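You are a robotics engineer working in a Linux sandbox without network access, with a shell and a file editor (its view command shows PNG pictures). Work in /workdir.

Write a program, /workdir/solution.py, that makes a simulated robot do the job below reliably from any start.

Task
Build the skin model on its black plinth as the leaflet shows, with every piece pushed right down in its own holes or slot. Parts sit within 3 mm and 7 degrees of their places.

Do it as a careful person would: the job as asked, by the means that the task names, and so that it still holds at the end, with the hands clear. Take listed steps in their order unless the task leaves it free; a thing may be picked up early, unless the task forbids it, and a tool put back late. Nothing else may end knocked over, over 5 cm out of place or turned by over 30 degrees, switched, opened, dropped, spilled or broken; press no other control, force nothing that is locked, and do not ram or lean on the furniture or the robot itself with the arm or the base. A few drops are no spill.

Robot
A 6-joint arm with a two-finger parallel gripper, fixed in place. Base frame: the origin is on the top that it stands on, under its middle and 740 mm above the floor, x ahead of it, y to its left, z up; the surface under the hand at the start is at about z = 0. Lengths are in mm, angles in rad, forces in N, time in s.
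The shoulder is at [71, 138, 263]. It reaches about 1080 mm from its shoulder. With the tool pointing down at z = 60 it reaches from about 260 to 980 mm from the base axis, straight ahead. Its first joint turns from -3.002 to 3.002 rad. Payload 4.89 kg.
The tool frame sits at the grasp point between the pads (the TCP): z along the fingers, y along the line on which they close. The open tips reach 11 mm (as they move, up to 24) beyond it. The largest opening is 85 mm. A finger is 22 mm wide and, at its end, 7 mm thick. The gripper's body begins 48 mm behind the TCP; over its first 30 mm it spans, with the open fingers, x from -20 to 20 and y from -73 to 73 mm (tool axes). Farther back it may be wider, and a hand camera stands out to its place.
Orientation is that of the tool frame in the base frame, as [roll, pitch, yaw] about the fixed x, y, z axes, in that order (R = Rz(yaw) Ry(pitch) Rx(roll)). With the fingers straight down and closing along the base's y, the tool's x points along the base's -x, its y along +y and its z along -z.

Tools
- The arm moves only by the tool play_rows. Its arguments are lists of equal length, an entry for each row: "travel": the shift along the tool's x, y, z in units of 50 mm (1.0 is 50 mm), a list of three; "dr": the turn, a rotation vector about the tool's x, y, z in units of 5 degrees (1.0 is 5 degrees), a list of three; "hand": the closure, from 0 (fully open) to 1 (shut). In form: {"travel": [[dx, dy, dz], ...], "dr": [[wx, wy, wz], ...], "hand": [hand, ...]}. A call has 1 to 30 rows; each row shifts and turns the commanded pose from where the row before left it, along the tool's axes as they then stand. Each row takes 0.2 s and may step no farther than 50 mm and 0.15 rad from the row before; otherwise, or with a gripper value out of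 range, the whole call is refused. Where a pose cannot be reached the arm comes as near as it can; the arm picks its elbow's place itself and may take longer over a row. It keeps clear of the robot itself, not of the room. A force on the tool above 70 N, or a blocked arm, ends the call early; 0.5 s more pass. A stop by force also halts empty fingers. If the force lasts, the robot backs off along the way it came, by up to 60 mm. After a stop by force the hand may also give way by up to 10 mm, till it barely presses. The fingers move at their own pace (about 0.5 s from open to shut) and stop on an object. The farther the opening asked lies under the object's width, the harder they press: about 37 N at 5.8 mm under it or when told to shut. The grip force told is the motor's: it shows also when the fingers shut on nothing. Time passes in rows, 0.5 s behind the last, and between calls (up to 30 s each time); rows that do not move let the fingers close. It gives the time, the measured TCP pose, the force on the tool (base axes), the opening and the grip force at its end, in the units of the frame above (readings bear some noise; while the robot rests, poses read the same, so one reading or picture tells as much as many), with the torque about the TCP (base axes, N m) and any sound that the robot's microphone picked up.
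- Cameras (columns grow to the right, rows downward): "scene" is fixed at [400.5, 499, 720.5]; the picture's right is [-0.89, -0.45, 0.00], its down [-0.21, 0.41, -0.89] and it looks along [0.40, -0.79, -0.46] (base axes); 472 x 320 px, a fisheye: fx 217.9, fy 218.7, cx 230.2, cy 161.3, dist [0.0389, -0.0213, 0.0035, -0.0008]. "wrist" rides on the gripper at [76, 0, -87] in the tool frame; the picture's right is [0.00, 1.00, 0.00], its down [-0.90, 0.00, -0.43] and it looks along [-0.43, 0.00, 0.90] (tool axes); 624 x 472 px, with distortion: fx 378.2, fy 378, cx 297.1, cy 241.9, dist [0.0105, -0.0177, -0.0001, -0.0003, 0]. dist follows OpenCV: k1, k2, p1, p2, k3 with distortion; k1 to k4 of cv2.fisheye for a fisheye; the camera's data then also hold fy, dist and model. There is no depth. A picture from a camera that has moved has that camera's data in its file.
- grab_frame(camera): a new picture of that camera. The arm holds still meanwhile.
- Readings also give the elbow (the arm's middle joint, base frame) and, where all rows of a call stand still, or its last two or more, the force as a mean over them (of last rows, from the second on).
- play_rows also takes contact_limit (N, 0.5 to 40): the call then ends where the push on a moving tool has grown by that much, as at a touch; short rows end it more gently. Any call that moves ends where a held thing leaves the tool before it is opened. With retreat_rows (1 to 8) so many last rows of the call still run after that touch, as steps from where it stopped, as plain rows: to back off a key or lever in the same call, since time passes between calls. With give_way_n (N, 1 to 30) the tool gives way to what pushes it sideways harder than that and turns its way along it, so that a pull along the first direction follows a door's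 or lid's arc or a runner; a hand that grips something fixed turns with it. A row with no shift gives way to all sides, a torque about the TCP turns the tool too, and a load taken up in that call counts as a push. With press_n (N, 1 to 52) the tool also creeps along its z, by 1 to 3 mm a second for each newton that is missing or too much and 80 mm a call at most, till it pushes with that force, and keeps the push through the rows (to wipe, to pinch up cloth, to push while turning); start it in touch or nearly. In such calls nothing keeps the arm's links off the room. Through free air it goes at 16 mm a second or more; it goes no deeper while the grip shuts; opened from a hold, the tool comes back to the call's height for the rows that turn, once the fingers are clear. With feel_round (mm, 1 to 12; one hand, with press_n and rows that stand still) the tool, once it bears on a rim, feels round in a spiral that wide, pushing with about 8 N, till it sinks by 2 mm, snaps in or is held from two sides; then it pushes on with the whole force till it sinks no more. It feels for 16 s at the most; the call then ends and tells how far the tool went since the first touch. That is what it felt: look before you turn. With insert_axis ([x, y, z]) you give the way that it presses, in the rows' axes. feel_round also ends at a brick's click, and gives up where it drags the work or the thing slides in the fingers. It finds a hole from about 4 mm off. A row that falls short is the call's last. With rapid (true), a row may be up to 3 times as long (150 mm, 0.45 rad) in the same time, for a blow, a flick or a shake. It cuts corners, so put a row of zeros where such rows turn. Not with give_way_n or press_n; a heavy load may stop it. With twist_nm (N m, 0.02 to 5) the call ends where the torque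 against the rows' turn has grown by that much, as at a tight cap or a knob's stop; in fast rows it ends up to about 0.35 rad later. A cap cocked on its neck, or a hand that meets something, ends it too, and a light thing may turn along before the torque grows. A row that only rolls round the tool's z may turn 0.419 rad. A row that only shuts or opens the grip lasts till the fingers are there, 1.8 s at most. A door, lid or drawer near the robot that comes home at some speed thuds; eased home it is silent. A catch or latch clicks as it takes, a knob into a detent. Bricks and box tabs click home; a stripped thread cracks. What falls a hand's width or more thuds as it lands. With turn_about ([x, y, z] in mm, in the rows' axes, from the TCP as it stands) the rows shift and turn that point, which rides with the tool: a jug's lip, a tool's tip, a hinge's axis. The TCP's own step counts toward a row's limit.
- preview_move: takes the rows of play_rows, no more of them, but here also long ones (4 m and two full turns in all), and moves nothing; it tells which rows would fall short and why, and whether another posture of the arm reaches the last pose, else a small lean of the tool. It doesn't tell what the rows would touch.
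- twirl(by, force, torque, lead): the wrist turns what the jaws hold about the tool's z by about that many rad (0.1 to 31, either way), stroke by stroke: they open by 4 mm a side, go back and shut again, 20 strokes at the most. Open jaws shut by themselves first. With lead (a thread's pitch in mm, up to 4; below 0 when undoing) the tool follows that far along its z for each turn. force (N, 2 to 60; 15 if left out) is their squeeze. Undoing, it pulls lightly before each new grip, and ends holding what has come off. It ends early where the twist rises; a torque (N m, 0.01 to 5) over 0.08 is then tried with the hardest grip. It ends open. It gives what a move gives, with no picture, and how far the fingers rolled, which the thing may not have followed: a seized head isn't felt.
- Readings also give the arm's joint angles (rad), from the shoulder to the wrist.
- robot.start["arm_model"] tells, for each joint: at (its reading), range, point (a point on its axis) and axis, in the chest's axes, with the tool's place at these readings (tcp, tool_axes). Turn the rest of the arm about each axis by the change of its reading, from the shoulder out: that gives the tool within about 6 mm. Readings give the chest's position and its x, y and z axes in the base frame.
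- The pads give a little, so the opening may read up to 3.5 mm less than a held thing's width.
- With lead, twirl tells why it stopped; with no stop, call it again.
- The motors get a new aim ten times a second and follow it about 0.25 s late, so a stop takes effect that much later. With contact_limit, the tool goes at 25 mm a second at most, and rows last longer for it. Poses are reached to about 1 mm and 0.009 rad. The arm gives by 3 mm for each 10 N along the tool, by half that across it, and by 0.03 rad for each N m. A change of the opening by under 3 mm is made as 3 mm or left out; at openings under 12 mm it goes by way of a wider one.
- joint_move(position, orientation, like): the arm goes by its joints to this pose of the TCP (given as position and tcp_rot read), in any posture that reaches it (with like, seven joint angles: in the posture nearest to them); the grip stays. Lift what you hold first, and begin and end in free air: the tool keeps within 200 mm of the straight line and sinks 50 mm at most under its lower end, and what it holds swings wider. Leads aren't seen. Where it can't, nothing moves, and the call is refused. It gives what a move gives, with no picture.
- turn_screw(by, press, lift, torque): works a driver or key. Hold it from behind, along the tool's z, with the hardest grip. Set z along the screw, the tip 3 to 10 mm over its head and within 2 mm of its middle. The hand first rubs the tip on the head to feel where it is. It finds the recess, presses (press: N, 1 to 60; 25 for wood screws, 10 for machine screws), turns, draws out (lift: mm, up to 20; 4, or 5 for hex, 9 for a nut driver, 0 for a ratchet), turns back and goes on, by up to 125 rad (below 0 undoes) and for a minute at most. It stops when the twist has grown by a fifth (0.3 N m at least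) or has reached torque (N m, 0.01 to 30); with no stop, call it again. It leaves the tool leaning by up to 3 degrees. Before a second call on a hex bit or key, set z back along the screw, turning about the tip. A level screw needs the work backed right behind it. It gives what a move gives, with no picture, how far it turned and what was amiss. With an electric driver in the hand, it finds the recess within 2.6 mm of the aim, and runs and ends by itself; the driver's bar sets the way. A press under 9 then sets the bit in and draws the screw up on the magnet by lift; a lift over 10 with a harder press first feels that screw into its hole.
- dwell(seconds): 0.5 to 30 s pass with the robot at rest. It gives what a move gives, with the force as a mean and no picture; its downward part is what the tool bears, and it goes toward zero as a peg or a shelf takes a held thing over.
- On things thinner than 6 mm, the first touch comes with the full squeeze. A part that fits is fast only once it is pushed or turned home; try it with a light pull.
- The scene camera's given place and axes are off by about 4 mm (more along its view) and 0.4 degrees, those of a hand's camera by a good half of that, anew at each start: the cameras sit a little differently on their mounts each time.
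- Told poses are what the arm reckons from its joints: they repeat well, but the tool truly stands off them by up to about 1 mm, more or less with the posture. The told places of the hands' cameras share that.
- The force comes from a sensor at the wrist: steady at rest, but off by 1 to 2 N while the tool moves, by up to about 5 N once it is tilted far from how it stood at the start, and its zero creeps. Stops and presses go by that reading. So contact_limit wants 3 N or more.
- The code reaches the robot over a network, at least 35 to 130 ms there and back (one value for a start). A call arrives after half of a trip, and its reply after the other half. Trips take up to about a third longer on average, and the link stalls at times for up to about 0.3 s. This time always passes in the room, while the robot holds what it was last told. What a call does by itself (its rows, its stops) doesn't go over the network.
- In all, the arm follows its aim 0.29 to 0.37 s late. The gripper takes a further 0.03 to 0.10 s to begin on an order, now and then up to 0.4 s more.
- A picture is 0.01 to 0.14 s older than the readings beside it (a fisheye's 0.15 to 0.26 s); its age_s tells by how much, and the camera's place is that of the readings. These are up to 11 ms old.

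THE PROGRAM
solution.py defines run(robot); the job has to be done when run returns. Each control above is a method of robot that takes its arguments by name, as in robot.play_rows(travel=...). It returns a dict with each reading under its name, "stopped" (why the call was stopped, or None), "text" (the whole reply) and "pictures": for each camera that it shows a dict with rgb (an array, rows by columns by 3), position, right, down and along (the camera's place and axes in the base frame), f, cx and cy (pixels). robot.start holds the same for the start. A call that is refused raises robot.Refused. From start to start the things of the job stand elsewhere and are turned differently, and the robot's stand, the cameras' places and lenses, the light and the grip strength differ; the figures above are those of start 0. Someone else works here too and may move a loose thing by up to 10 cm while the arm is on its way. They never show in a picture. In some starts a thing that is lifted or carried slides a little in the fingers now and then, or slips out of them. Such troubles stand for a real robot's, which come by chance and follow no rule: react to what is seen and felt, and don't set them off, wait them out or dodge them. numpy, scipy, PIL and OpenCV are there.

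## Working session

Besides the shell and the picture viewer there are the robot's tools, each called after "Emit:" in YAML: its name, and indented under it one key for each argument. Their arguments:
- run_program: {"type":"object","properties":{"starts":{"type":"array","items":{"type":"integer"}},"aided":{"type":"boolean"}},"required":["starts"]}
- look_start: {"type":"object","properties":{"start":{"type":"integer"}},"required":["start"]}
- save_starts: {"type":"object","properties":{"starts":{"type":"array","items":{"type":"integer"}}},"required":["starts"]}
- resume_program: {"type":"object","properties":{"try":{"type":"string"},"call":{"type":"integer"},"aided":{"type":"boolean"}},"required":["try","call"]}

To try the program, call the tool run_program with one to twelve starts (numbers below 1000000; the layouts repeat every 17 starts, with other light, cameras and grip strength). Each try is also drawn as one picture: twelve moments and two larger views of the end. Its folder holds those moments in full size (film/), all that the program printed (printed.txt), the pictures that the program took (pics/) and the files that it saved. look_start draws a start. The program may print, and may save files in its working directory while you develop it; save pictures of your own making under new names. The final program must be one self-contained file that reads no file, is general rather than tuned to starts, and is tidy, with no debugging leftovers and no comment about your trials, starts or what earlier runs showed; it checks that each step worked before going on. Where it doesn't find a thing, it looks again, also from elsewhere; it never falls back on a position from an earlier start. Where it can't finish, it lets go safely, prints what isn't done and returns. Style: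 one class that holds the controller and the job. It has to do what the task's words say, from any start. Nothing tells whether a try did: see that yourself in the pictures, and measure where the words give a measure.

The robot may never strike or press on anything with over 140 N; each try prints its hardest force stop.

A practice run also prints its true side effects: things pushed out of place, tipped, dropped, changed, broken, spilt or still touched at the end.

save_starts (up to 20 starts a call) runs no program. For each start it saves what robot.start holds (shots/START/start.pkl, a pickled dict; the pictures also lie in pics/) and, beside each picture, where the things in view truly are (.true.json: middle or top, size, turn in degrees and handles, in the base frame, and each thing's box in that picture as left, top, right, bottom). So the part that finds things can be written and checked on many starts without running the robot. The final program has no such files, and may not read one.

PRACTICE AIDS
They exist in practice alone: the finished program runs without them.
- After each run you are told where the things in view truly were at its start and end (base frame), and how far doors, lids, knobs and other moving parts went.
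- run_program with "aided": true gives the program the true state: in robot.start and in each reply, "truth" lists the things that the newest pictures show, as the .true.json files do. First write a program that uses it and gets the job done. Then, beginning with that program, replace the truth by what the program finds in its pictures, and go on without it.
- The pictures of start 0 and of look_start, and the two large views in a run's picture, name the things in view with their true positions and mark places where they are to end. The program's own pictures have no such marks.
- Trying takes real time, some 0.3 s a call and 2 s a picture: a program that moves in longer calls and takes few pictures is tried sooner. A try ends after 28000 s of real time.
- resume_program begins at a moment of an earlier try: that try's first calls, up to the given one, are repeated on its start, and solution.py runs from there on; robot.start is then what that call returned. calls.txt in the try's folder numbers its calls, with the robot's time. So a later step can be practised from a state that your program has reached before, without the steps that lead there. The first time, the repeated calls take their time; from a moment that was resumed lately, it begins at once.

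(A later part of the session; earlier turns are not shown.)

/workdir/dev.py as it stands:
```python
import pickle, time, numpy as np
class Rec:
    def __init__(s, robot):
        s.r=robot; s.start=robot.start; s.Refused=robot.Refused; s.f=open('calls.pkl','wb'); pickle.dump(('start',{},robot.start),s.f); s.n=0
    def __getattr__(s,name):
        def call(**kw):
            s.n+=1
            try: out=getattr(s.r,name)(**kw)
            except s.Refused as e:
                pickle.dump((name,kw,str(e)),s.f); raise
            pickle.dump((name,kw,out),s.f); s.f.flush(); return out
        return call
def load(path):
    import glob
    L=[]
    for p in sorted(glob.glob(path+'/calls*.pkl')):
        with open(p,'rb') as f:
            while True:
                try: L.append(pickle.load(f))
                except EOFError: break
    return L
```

Emit:
run_program:
  starts: [1029,1030,1031,1032,1033,1034,1035,1036,1037,1038,1039,1040]
  aided: false

```text
start 1029: the program ran to its end; ended at 1073 s after 563 calls; force stops 0; side effects: none; picture: runs/029_start1029/film.png
truly, at the start (base frame, mm): skin model plinth middle [610.0, 30.0, 50.0], turned -45.0 degrees; fat layer middle [295.0, -182.0, 19.0], turned 45.0 degrees; dermis layer middle [354.0, -240.0, 24.0], turned 45.0 degrees; epidermis layer middle [412.0, -299.0, 11.0], turned 45.0 degrees; model artery middle [953.0, 213.0, 15.0], turned -73.0 degrees; model vein middle [905.0, 248.0, 6.0], turned 3.0 degrees; model sweat gland middle [747.0, 64.0, 23.0], turned 170.0 degrees; model mole middle [783.0, 112.0, 17.0], turned -90.0 degrees; model oil gland middle [798.0, 183.0, 24.0], turned 45.0 degrees; model nerve ending middle [789.0, 358.0, 20.0], turned -125.0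 degrees; model hair middle [668.0, 180.0, 57.0], turned 45.0 degrees; model hair middle [693.0, 205.0, 57.0], turned 45.0 degrees; model hair middle [718.0, 230.0, 57.0], turned 45.0 degrees; epidermis name tab middle [745.0, 196.0, 22.0], turned 45.0 degrees; dermis name tab middle [791.0, 242.0, 22.0], turned 45.0 degrees; fat name tab middle [699.0, 150.0, 22.0], turned 45.0 degrees
truly, at the end (base frame, mm): skin model plinth middle [610.0, 30.0, 50.0], turned -45.0 degrees; fat layer middle [625.0, 45.0, 33.0], turned -45.0 degrees; dermis layer middle [597.0, 71.0, 68.0], turned -46.0 degrees; epidermis layer middle [570.0, 100.0, 95.0], turned -46.0 degrees; model artery middle [677.0, -9.0, 51.0], turned -45.0 degrees; model vein middle [701.0, -31.0, 51.0], turned 135.0 degrees; model sweat gland middle [640.0, 11.0, 95.0], turned 34.0 degrees; model mole middle [580.0, 110.0, 103.0], turned 149.0 degrees; model oil gland middle [610.0, 41.0, 94.0], turned -30.0 degrees; model nerve ending middle [642.0, 43.0, 96.0], turned -170.0 degrees; model hair middle [542.0, 111.0, 101.0], turned 59.0 degrees; model hair middle [560.0, 92.0, 101.0], turned -45.0 degrees; model hair middle [579.0, 72.0, 101.0], turned -106.0 degrees; epidermis name tab middle [524.0, 54.0, 36.0], turned -46.0 degrees; dermis name tab middle [587.0, -9.0, 36.0], turned 135.0 degrees; fat name tab middle [641.0, -65.0, 36.0], turned 135.0 degrees
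The skin model is built.

start 1030: the program ran to its end; ended at 1232 s after 667 calls; force stops 0; side effects: none; picture: runs/029_start1030/film.png
truly, at the start (base frame, mm): skin model plinth middle [573.0, -9.0, 50.0], turned 112.0 degrees; fat layer middle [307.0, -168.0, 19.0], turned 46.0 degrees; dermis layer middle [367.0, -226.0, 24.0], turned 46.0 degrees; epidermis layer middle [426.0, -284.0, 11.0], turned 46.0 degrees; model artery middle [849.0, 115.0, 19.0], turned 111.0 degrees; model vein middle [952.0, 216.0, 15.0], turned 176.0 degrees; model sweat gland middle [702.0, 103.0, 23.0], turned -125.0 degrees; model mole middle [778.0, 60.0, 17.0], turned 140.0 degrees; model oil gland middle [849.0, 317.0, 18.0], turned -87.0 degrees; model nerve ending middle [840.0, 298.0, 9.0], turned -118.0 degrees; model hair middle [668.0, 181.0, 57.0], turned 45.0 degrees; model hair middle [693.0, 205.0, 57.0], turned 45.0 degrees; model hair middle [718.0, 230.0, 57.0], turned 45.0 degrees; epidermis name tab middle [745.0, 196.0, 22.0], turned 45.0 degrees; dermis name tab middle [790.0, 242.0, 22.0], turned 45.0 degrees; fat name tab middle [699.0, 150.0, 22.0], turned 45.0 degrees
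truly, at the end (base frame, mm): skin model plinth middle [573.0, -9.0, 50.0], turned 112.0 degrees; fat layer middle [554.0, -17.0, 33.0], turned 112.0 degrees; dermis layer middle [568.0, -51.0, 68.0], turned 111.0 degrees; epidermis layer middle [583.0, -89.0, 95.0], turned 112.0 degrees; model artery middle [526.0, 53.0, 51.0], turned 112.0 degrees; model vein middle [514.0, 84.0, 51.0], turned 111.0 degrees; model sweat gland middle [553.0, 20.0, 95.0], turned 121.0 degrees; model mole middle [569.0, -94.0, 103.0], turned -9.0 degrees; model oil gland middle [568.0, -18.0, 94.0], turned -5.0 degrees; model nerve ending middle [538.0, -8.0, 96.0], turned 157.0 degrees; model hair middle [593.0, -85.0, 101.0], turned -140.0 degrees; model hair middle [603.0, -110.0, 101.0], turned -173.0 degrees; model hair middle [584.0, -59.0, 101.0], turned 98.0 degrees; epidermis name tab middle [643.0, -65.0, 36.0], turned 112.0 degrees; dermis name tab middle [610.0, 18.0, 36.0], turned 112.0 degrees; fat name tab middle [581.0, 91.0, 36.0], turned -68.0 degrees
Trouble: the epidermis layer slipped out of the fingers.
The skin model is built.

start 1031: the program ran to its end; ended at 1043 s after 545 calls; force stops 0; side effects: none; picture: runs/029_start1031/film.png
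truly, at the start (base frame, mm): skin model plinth middle [424.0, -437.0, 50.0], turned -179.0 degrees; fat layer middle [337.0, -691.0, 19.0], turned 84.0 degrees; dermis layer middle [420.0, -700.0, 24.0], turned 84.0 degrees; epidermis layer middle [502.0, -709.0, 11.0], turned 84.0 degrees; model artery middle [419.0, 16.0, 15.0], turned 36.0 degrees; model vein middle [312.0, 30.0, 6.0], turned 130.0 degrees; model sweat gland middle [500.0, -149.0, 23.0], turned 80.0 degrees; model mole middle [494.0, -188.0, 17.0], turned -75.0 degrees; model oil gland middle [484.0, 13.0, 8.0], turned 180.0 degrees; model nerve ending middle [522.0, 32.0, 20.0], turned 129.0 degrees; model hair middle [345.0, -130.0, 57.0], turned 90.0 degrees; dermis name tab middle [388.0, -70.0, 22.0], turned 90.0 degrees; fat name tab middle [388.0, -200.0, 22.0], turned 90.0 degrees; skin model leaflet middle [126.0, -472.0, 133.0], turned 98.0 degrees; layer tray middle [420.0, -700.0, 7.0], turned 84.0 degrees; model parts tray middle [420.0, -130.0, 18.0], turned 90.0 degrees
truly, at the end (base frame, mm): skin model plinth middle [423.0, -437.0, 50.0], turned -179.0 degrees; fat layer middle [424.0, -456.0, 33.0], turned -180.0 degrees; dermis layer middle [461.0, -456.0, 68.0], turned -179.0 degrees; epidermis layer middle [501.0, -455.0, 95.0], turned -179.0 degrees; model artery middle [349.0, -456.0, 51.0], turned -180.0 degrees; model vein middle [316.0, -456.0, 51.0], turned 180.0 degrees; model sweat gland middle [389.0, -445.0, 95.0], turned 96.0 degrees; model mole middle [500.0, -471.0, 103.0], turned 136.0 degrees; model oil gland middle [430.0, -445.0, 94.0], turned 29.0 degrees; model nerve ending middle [410.0, -469.0, 96.0], turned -153.0 degrees; model hair middle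 [528.0, -443.0, 101.0], turned 31.0 degrees; model hair middle [502.0, -443.0, 101.0], turned -59.0 degrees; model hair middle [474.0, -444.0, 101.0], turned -29.0 degrees; epidermis name tab middle [500.0, -391.0, 36.0], turned -179.0 degrees; dermis name tab middle [410.0, -392.0, 36.0], turned -180.0 degrees; fat name tab middle [332.0, -393.0, 36.0], turned 1.0 degrees
The skin model is built.

start 1032: the program ran to its end; ended at 1032 s after 556 calls; force stops 0; side effects: none; picture: runs/029_start1032/film.png
truly, at the start (base frame, mm): skin model plinth middle [553.0, -1.0, 50.0], turned -95.0 degrees; fat layer middle [262.0, -156.0, 19.0], turned 45.0 degrees; dermis layer middle [320.0, -215.0, 24.0], turned 45.0 degrees; epidermis layer middle [378.0, -274.0, 11.0], turned 45.0 degrees; model artery middle [815.0, 190.0, 21.0], turned 45.0 degrees; model vein middle [877.0, 233.0, 17.0], turned -49.0 degrees; model sweat gland middle [761.0, 146.0, 23.0], turned -89.0 degrees; model mole middle [667.0, 137.0, 17.0], turned -121.0 degrees; model oil gland middle [929.0, 253.0, 18.0], turned -64.0 degrees; model nerve ending middle [853.0, 268.0, 20.0], turned -117.0 degrees; model hair middle [633.0, 216.0, 57.0], turned 45.0 degrees; model hair middle [658.0, 240.0, 57.0], turned 45.0 degrees; model hair middle [682.0, 265.0, 57.0], turned 45.0 degrees; epidermis name tab middle [709.0, 231.0, 22.0], turned 45.0 degrees; dermis name tab middle [755.0, 277.0, 22.0], turned 45.0 degrees; fat name tab middle [663.0, 185.0, 22.0], turned 45.0 degrees
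truly, at the end (base frame, mm): skin model plinth middle [553.0, -1.0, 50.0], turned -95.0 degrees; fat layer middle [573.0, -3.0, 33.0], turned -95.0 degrees; dermis layer middle [576.0, 35.0, 68.0], turned -96.0 degrees; epidermis layer middle [580.0, 75.0, 95.0], turned -96.0 degrees; model artery middle [566.0, -78.0, 51.0], turned -95.0 degrees; model vein middle [563.0, -111.0, 51.0], turned -96.0 degrees; model sweat gland middle [557.0, -35.0, 95.0], turned 86.0 degrees; model mole middle [594.0, 74.0, 103.0], turned -128.0 degrees; model oil gland middle [561.0, 6.0, 94.0], turned -52.0 degrees; model nerve ending middle [583.0, -17.0, 96.0], turned 179.0 degrees; model hair middle [567.0, 77.0, 101.0], turned -111.0 degrees; model hair middle [565.0, 50.0, 101.0], turned 40.0 degrees; model hair middle [570.0, 103.0, 101.0], turned 25.0 degrees; epidermis name tab middle [515.0, 81.0, 36.0], turned -95.0 degrees; dermis name tab middle [508.0, -9.0, 36.0], turned -96.0 degrees; fat name tab middle [501.0, -87.0, 36.0], turned 85.0 degrees
The skin model is built.

start 1033: the program ran to its end; ended at 1016 s after 553 calls; force stops 0; side effects: none; picture: runs/029_start1033/film.png
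truly, at the start (base frame, mm): skin model plinth middle [576.0, 17.0, 50.0], turned 125.0 degrees; fat layer middle [293.0, -122.0, 19.0], turned 38.0 degrees; dermis layer middle [343.0, -188.0, 24.0], turned 38.0 degrees; epidermis layer middle [394.0, -254.0, 11.0], turned 38.0 degrees; model artery middle [762.0, 343.0, 17.0], turned -35.0 degrees; model vein middle [887.0, 263.0, 15.0], turned 12.0 degrees; model sweat gland middle [704.0, 121.0, 23.0], turned -125.0 degrees; model mole middle [784.0, 136.0, 13.0], turned -134.0 degrees; model oil gland middle [852.0, 307.0, 18.0], turned -4.0 degrees; model nerve ending middle [725.0, 390.0, 20.0], turned 129.0 degrees; model hair middle [633.0, 216.0, 57.0], turned 45.0 degrees; model hair middle [658.0, 240.0, 57.0], turned 45.0 degrees; model hair middle [682.0, 265.0, 57.0], turned 45.0 degrees; epidermis name tab middle [709.0, 231.0, 22.0], turned 45.0 degrees; dermis name tab middle [755.0, 277.0, 22.0], turned 45.0 degrees; fat name tab middle [663.0, 185.0, 22.0], turned 45.0 degrees
truly, at the end (base frame, mm): skin model plinth middle [573.0, 15.0, 50.0], turned 124.0 degrees; fat layer middle [557.0, 4.0, 33.0], turned 124.0 degrees; dermis layer middle [579.0, -27.0, 68.0], turned 124.0 degrees; epidermis layer middle [601.0, -60.0, 95.0], turned 124.0 degrees; model artery middle [515.0, 66.0, 51.0], turned -56.0 degrees; model vein middle [497.0, 93.0, 51.0], turned 124.0 degrees; model sweat gland middle [549.0, 40.0, 95.0], turned -31.0 degrees; model mole middle [588.0, -68.0, 103.0], turned -174.0 degrees; model oil gland middle [572.0, 5.0, 94.0], turned -61.0 degrees; model nerve ending middle [541.0, 9.0, 96.0], turned -93.0 degrees; model hair middle [596.0, -31.0, 101.0], turned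 19.0 degrees; model hair middle [627.0, -77.0, 101.0], turned 49.0 degrees; model hair middle [612.0, -54.0, 101.0], turned 124.0 degrees; epidermis name tab middle [655.0, -24.0, 36.0], turned 124.0 degrees; dermis name tab middle [604.0, 50.0, 36.0], turned -56.0 degrees; fat name tab middle [561.0, 115.0, 36.0], turned -56.0 degrees
Trouble: the nerve ending does not lie as it seemed to.
The skin model is built.

start 1034: the program ran to its end; ended at 1065 s after 543 calls; force stops 0; side effects: none; picture: runs/029_start1034/film.png
truly, at the start (base frame, mm): skin model plinth middle [573.0, -30.0, 50.0], turned 127.0 degrees; fat layer middle [296.0, -173.0, 19.0], turned 44.0 degrees; dermis layer middle [354.0, -233.0, 24.0], turned 44.0 degrees; epidermis layer middle [459.0, -242.0, 11.0], turned 55.0 degrees; model artery middle [954.0, 216.0, 15.0], turned 97.0 degrees; model sweat gland middle [817.0, 105.0, 13.0], turned -131.0 degrees; model mole middle [775.0, 88.0, 17.0], turned 15.0 degrees; model oil gland middle [754.0, 263.0, 22.0], turned 61.0 degrees; model hair middle [671.0, 173.0, 57.0], turned 45.0 degrees; model hair middle [696.0, 198.0, 57.0], turned 45.0 degrees; model hair middle [720.0, 223.0, 57.0], turned 45.0 degrees; epidermis name tab middle [747.0, 189.0, 22.0], turned 45.0 degrees; fat name tab middle [702.0, 143.0, 22.0], turned 45.0 degrees; skin model leaflet middle [391.0, 213.0, 133.0], turned 38.0 degrees; model parts tray middle [774.0, 171.0, 18.0], turned 45.0 degrees
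truly, at the end (base frame, mm): skin model plinth middle [572.0, -29.0, 50.0], turned 127.0 degrees; fat layer middle [555.0, -41.0, 33.0], turned 127.0 degrees; dermis layer middle [578.0, -71.0, 68.0], turned 127.0 degrees; epidermis layer middle [602.0, -104.0, 95.0], turned 127.0 degrees; model artery middle [511.0, 19.0, 51.0], turned -54.0 degrees; model vein middle [491.0, 46.0, 51.0], turned 127.0 degrees; model sweat gland middle [543.0, -6.0, 95.0], turned 99.0 degrees; model mole middle [590.0, -112.0, 103.0], turned 157.0 degrees; model oil gland middle [569.0, -40.0, 94.0], turned 143.0 degrees; model nerve ending middle [537.0, -38.0, 96.0], turned 141.0 degrees; model hair middle [596.0, -75.0, 101.0], turned -112.0 degrees; model hair middle [629.0, -118.0, 101.0], turned 172.0 degrees; model hair middle [612.0, -96.0, 101.0], turned -83.0 degrees; epidermis name tab middle [655.0, -65.0, 36.0], turned -53.0 degrees; dermis name tab middle [601.0, 7.0, 36.0], turned 127.0 degrees; fat name tab middle [554.0, 70.0, 36.0], turned -53.0 degrees
The skin model is built.

start 1035: the program ran to its end; ended at 1253 s after 651 calls; force stops 0; side effects: none; picture: runs/029_start1035/film.png
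truly, at the start (base frame, mm): skin model plinth middle [552.0, -6.0, 50.0], turned -92.0 degrees; fat layer middle [295.0, -182.0, 19.0], turned 45.0 degrees; dermis layer middle [354.0, -240.0, 24.0], turned 45.0 degrees; epidermis layer middle [379.0, -335.0, 11.0], turned 39.0 degrees; model artery middle [916.0, 167.0, 20.0], turned 136.0 degrees; model vein middle [896.0, 284.0, 15.0], turned -26.0 degrees; model sweat gland middle [787.0, 58.0, 23.0], turned 77.0 degrees; model mole middle [845.0, 114.0, 12.0], turned -131.0 degrees; model oil gland middle [743.0, 256.0, 22.0], turned -156.0 degrees; model nerve ending middle [806.0, 355.0, 20.0], turned 42.0 degrees; model hair middle [676.0, 177.0, 57.0], turned 46.0 degrees; model hair middle [700.0, 203.0, 57.0], turned 46.0 degrees; model hair middle [725.0, 228.0, 57.0], turned 46.0 degrees; epidermis name tab middle [752.0, 194.0, 22.0], turned 46.0 degrees; dermis name tab middle [797.0, 241.0, 22.0], turned 46.0 degrees; fat name tab middle [707.0, 148.0, 22.0], turned 46.0 degrees
truly, at the end (base frame, mm): skin model plinth middle [546.0, -4.0, 50.0], turned -92.0 degrees; fat layer middle [565.0, -5.0, 33.0], turned -92.0 degrees; dermis layer middle [567.0, 32.0, 68.0], turned -93.0 degrees; epidermis layer middle [569.0, 72.0, 95.0], turned -92.0 degrees; model artery middle [562.0, -80.0, 51.0], turned -92.0 degrees; model vein middle [560.0, -113.0, 51.0], turned 87.0 degrees; model sweat gland middle [551.0, -40.0, 95.0], turned -91.0 degrees; model mole middle [584.0, 71.0, 103.0], turned 27.0 degrees; model oil gland middle [553.0, 2.0, 94.0], turned -113.0 degrees; model nerve ending middle [576.0, -20.0, 96.0], turned 100.0 degrees; model hair middle [556.0, 46.0, 101.0], turned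 -18.0 degrees; model hair middle [558.0, 99.0, 101.0], turned -138.0 degrees; model hair middle [557.0, 72.0, 101.0], turned 12.0 degrees; epidermis name tab middle [504.0, 76.0, 36.0], turned -92.0 degrees; dermis name tab middle [501.0, -15.0, 36.0], turned -92.0 degrees; fat name tab middle [497.0, -93.0, 36.0], turned -92.0 degrees
Trouble: the vein does not lie as it seemed to.
The skin model is built.

start 1036: the program ran to its end; ended at 1136 s after 575 calls; force stops 0; side effects: none; picture: runs/029_start1036/film.png
truly, at the start (base frame, mm): skin model plinth middle [416.0, -421.0, 50.0], turned -174.0 degrees; fat layer middle [335.0, -712.0, 19.0], turned 92.0 degrees; dermis layer middle [418.0, -710.0, 24.0], turned 92.0 degrees; epidermis layer middle [501.0, -707.0, 11.0], turned 92.0 degrees; model artery middle [492.0, -90.0, 21.0], turned 90.0 degrees; model vein middle [413.0, 4.0, 6.0], turned -81.0 degrees; model sweat gland middle [487.0, -190.0, 23.0], turned -119.0 degrees; model mole middle [435.0, -153.0, 19.0], turned 90.0 degrees; model oil gland middle [392.0, 66.0, 8.0], turned 3.0 degrees; model nerve ending middle [516.0, 12.0, 20.0], turned 94.0 degrees; model hair middle [345.0, -200.0, 57.0], turned 90.0 degrees; model hair middle [345.0, -165.0, 57.0], turned 90.0 degrees; model hair middle [345.0, -130.0, 57.0], turned 90.0 degrees; epidermis name tab middle [388.0, -135.0, 22.0], turned 90.0 degrees; dermis name tab middle [388.0, -70.0, 22.0], turned 90.0 degrees; fat name tab middle [388.0, -200.0, 22.0], turned 90.0 degrees
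truly, at the end (base frame, mm): skin model plinth middle [416.0, -421.0, 50.0], turned -174.0 degrees; fat layer middle [418.0, -442.0, 33.0], turned -173.0 degrees; dermis layer middle [455.0, -436.0, 68.0], turned -174.0 degrees; epidermis layer middle [495.0, -432.0, 95.0], turned -174.0 degrees; model artery middle [344.0, -451.0, 51.0], turned 7.0 degrees; model vein middle [311.0, -455.0, 51.0], turned 7.0 degrees; model sweat gland middle [381.0, -431.0, 95.0], turned -144.0 degrees; model mole middle [495.0, -447.0, 103.0], turned -24.0 degrees; model oil gland middle [423.0, -427.0, 94.0], turned -97.0 degrees; model nerve ending middle [405.0, -453.0, 96.0], turned 176.0 degrees; model hair middle [467.0, -423.0, 101.0], turned -24.0 degrees; model hair middle [493.0, -420.0, 101.0], turned -9.0 degrees; model hair middle [520.0, -417.0, 101.0], turned -100.0 degrees; epidermis name tab middle [387.0, -135.0, 22.0], turned 90.0 degrees; dermis name tab middle [399.0, -378.0, 36.0], turned -174.0 degrees; fat name tab middle [489.0, -367.0, 36.0], turned -174.0 degrees
Trouble: the fingers missed the epidermis tab.
Giving up: the fat tab is nowhere to be seen.
Not done: fat tab.

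start 1037: the program ran to its end; ended at 1053 s after 555 calls; force stops 0; side effects: none; picture: runs/029_start1037/film.png
truly, at the start (base frame, mm): skin model plinth middle [616.0, 31.0, 50.0], turned -48.0 degrees; fat layer middle [301.0, -179.0, 19.0], turned 45.0 degrees; dermis layer middle [359.0, -238.0, 24.0], turned 45.0 degrees; epidermis layer middle [418.0, -297.0, 11.0], turned 45.0 degrees; model artery middle [780.0, 288.0, 19.0], turned -14.0 degrees; model vein middle [859.0, 248.0, 17.0], turned -52.0 degrees; model sweat gland middle [821.0, 104.0, 23.0], turned -175.0 degrees; model mole middle [749.0, 88.0, 17.0], turned 66.0 degrees; model oil gland middle [834.0, 188.0, 24.0], turned -90.0 degrees; model nerve ending middle [718.0, 295.0, 20.0], turned 41.0 degrees; model hair middle [668.0, 181.0, 57.0], turned 45.0 degrees; model hair middle [693.0, 205.0, 57.0], turned 45.0 degrees; model hair middle [718.0, 230.0, 57.0], turned 45.0 degrees; epidermis name tab middle [745.0, 196.0, 22.0], turned 45.0 degrees; dermis name tab middle [790.0, 242.0, 22.0], turned 45.0 degrees; fat name tab middle [699.0, 150.0, 22.0], turned 45.0 degrees
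truly, at the end (base frame, mm): skin model plinth middle [615.0, 35.0, 50.0], turned -49.0 degrees; fat layer middle [629.0, 48.0, 33.0], turned -49.0 degrees; dermis layer middle [604.0, 77.0, 68.0], turned -49.0 degrees; epidermis layer middle [578.0, 107.0, 95.0], turned -49.0 degrees; model artery middle [678.0, -8.0, 51.0], turned -49.0 degrees; model vein middle [700.0, -33.0, 51.0], turned -49.0 degrees; model sweat gland middle [642.0, 14.0, 95.0], turned -150.0 degrees; model mole middle [590.0, 117.0, 103.0], turned 0.0 degrees; model oil gland middle [615.0, 45.0, 94.0], turned 101.0 degrees; model nerve ending middle [647.0, 45.0, 96.0], turned -52.0 degrees; model hair middle [550.0, 120.0, 101.0], turned -124.0 degrees; model hair middle [568.0, 100.0, 101.0], turned -34.0 degrees; model hair middle [586.0, 80.0, 101.0], turned -34.0 degrees; epidermis name tab middle [529.0, 63.0, 36.0], turned -49.0 degrees; dermis name tab middle [588.0, -4.0, 36.0], turned -48.0 degrees; fat name tab middle [640.0, -62.0, 36.0], turned 132.0 degrees
Trouble: the nerve ending does not lie as it seemed to.
The skin model is built.

start 1038: the program ran to its end; ended at 1105 s after 588 calls; force stops 0; side effects: none; picture: runs/029_start1038/film.png
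truly, at the start (base frame, mm): skin model plinth middle [532.0, 10.0, 50.0], turned 127.0 degrees; fat layer middle [268.0, -128.0, 19.0], turned 41.0 degrees; dermis layer middle [322.0, -190.0, 24.0], turned 41.0 degrees; epidermis layer middle [377.0, -253.0, 11.0], turned 41.0 degrees; model artery middle [815.0, 190.0, 21.0], turned 45.0 degrees; model vein middle [853.0, 319.0, 15.0], turned 24.0 degrees; model sweat gland middle [774.0, 119.0, 23.0], turned -13.0 degrees; model mole middle [784.0, 158.0, 17.0], turned 92.0 degrees; model oil gland middle [660.0, 331.0, 8.0], turned -135.0 degrees; model nerve ending middle [747.0, 343.0, 24.0], turned -141.0 degrees; model hair middle [633.0, 216.0, 57.0], turned 45.0 degrees; model hair middle [658.0, 240.0, 57.0], turned 45.0 degrees; model hair middle [682.0, 265.0, 57.0], turned 45.0 degrees; epidermis name tab middle [709.0, 231.0, 22.0], turned 45.0 degrees; dermis name tab middle [755.0, 277.0, 22.0], turned 45.0 degrees; fat name tab middle [663.0, 185.0, 22.0], turned 45.0 degrees
truly, at the end (base frame, mm): skin model plinth middle [531.0, 10.0, 50.0], turned 127.0 degrees; fat layer middle [515.0, -1.0, 33.0], turned 127.0 degrees; dermis layer middle [538.0, -32.0, 68.0], turned 126.0 degrees; epidermis layer middle [562.0, -64.0, 95.0], turned 126.0 degrees; model artery middle [470.0, 59.0, 51.0], turned 127.0 degrees; model vein middle [450.0, 86.0, 51.0], turned 127.0 degrees; model sweat gland middle [505.0, 33.0, 95.0], turned 172.0 degrees; model mole middle [549.0, -73.0, 103.0], turned -98.0 degrees; model oil gland middle [530.0, -1.0, 94.0], turned -24.0 degrees; model nerve ending middle [498.0, 2.0, 96.0], turned -160.0 degrees; model hair middle [556.0, -35.0, 101.0], turned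 111.0 degrees; model hair middle [587.0, -79.0, 101.0], turned 97.0 degrees; model hair middle [572.0, -58.0, 101.0], turned -69.0 degrees; epidermis name tab middle [614.0, -26.0, 36.0], turned 127.0 degrees; dermis name tab middle [560.0, 47.0, 36.0], turned 127.0 degrees; fat name tab middle [513.0, 109.0, 36.0], turned -53.0 degrees
The skin model is built.

start 1039: the program ran to its end; ended at 976 s after 538 calls; force stops 0; side effects: none; picture: runs/029_start1039/film.png
truly, at the start (base frame, mm): skin model plinth middle [611.0, 13.0, 50.0], turned 82.0 degrees; fat layer middle [747.0, -271.0, 19.0], turned 135.0 degrees; dermis layer middle [806.0, -212.0, 24.0], turned 135.0 degrees; epidermis layer middle [865.0, -154.0, 11.0], turned 135.0 degrees; model artery middle [308.0, 344.0, 15.0], turned -65.0 degrees; model vein middle [433.0, 283.0, 21.0], turned 4.0 degrees; model sweat gland middle [460.0, 213.0, 23.0], turned 57.0 degrees; model mole middle [499.0, 193.0, 17.0], turned 38.0 degrees; model hair middle [376.0, 96.0, 57.0], turned 133.0 degrees; model hair middle [352.0, 122.0, 57.0], turned 133.0 degrees; model hair middle [328.0, 147.0, 57.0], turned 133.0 degrees; epidermis name tab middle [363.0, 173.0, 22.0], turned 133.0 degrees; dermis name tab middle [319.0, 221.0, 22.0], turned 133.0 degrees; fat name tab middle [407.0, 125.0, 22.0], turned 133.0 degrees; model parts tray middle [383.0, 198.0, 18.0], turned 133.0 degrees
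truly, at the end (base frame, mm): skin model plinth middle [611.0, 12.0, 50.0], turned 82.0 degrees; fat layer middle [590.0, 15.0, 33.0], turned 82.0 degrees; dermis layer middle [586.0, -22.0, 68.0], turned 82.0 degrees; epidermis layer middle [580.0, -62.0, 95.0], turned 82.0 degrees; model artery middle [601.0, 89.0, 51.0], turned -98.0 degrees; model vein middle [606.0, 122.0, 51.0], turned 82.0 degrees; model sweat gland middle [608.0, 48.0, 95.0], turned -25.0 degrees; model mole middle [566.0, -59.0, 103.0], turned -44.0 degrees; model oil gland middle [601.0, 6.0, 94.0], turned 10.0 degrees; model nerve ending middle [581.0, 31.0, 96.0], turned -157.0 degrees; model hair middle [595.0, -36.0, 101.0], turned 172.0 degrees; model hair middle [588.0, -91.0, 101.0], turned 22.0 degrees; model hair middle [592.0, -64.0, 101.0], turned 173.0 degrees; epidermis name tab middle [644.0, -72.0, 36.0], turned 82.0 degrees; dermis name tab middle [657.0, 18.0, 36.0], turned 82.0 degrees; fat name tab middle [667.0, 94.0, 36.0], turned 82.0 degrees
The skin model is built.

start 1040: the program ran to its end; ended at 1141 s after 610 calls; force stops 0; side effects: none; picture: runs/029_start1040/film.png
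truly, at the start (base frame, mm): skin model plinth middle [561.0, -4.0, 50.0], turned 132.0 degrees; fat layer middle [342.0, -121.0, 19.0], turned 46.0 degrees; dermis layer middle [402.0, -178.0, 24.0], turned 46.0 degrees; epidermis layer middle [502.0, -186.0, 11.0], turned 35.0 degrees; model artery middle [805.0, 325.0, 6.0], turned -166.0 degrees; model vein middle [883.0, 287.0, 15.0], turned -119.0 degrees; model sweat gland middle [820.0, 103.0, 23.0], turned -32.0 degrees; model mole middle [766.0, 81.0, 17.0], turned 119.0 degrees; model oil gland middle [822.0, 183.0, 24.0], turned 147.0 degrees; model nerve ending middle [921.0, 230.0, 20.0], turned -170.0 degrees; model hair middle [662.0, 184.0, 57.0], turned 44.0 degrees; model hair middle [687.0, 209.0, 57.0], turned 44.0 degrees; model hair middle [712.0, 233.0, 57.0], turned 44.0 degrees; epidermis name tab middle [739.0, 199.0, 22.0], turned 44.0 degrees; dermis name tab middle [785.0, 244.0, 22.0], turned 44.0 degrees; fat name tab middle [692.0, 153.0, 22.0], turned 44.0 degrees
truly, at the end (base frame, mm): skin model plinth middle [560.0, -4.0, 50.0], turned 132.0 degrees; fat layer middle [545.0, -18.0, 33.0], turned 132.0 degrees; dermis layer middle [570.0, -45.0, 68.0], turned 132.0 degrees; epidermis layer middle [597.0, -75.0, 95.0], turned 132.0 degrees; model artery middle [494.0, 38.0, 51.0], turned -48.0 degrees; model vein middle [472.0, 62.0, 51.0], turned 132.0 degrees; model sweat gland middle [531.0, 17.0, 95.0], turned 9.0 degrees; model mole middle [586.0, -85.0, 103.0], turned 70.0 degrees; model oil gland middle [560.0, -14.0, 94.0], turned -21.0 degrees; model nerve ending middle [527.0, -15.0, 96.0], turned 67.0 degrees; model hair middle [607.0, -67.0, 101.0], turned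 -137.0 degrees; model hair middle [624.0, -88.0, 101.0], turned -153.0 degrees; model hair middle [588.0, -46.0, 101.0], turned -34.0 degrees; epidermis name tab middle [646.0, -32.0, 36.0], turned 132.0 degrees; dermis name tab middle [586.0, 34.0, 36.0], turned 132.0 degrees; fat name tab middle [533.0, 93.0, 36.0], turned -48.0 degrees
Trouble: the third hair does not lie as it seemed to.
The skin model is built.
```

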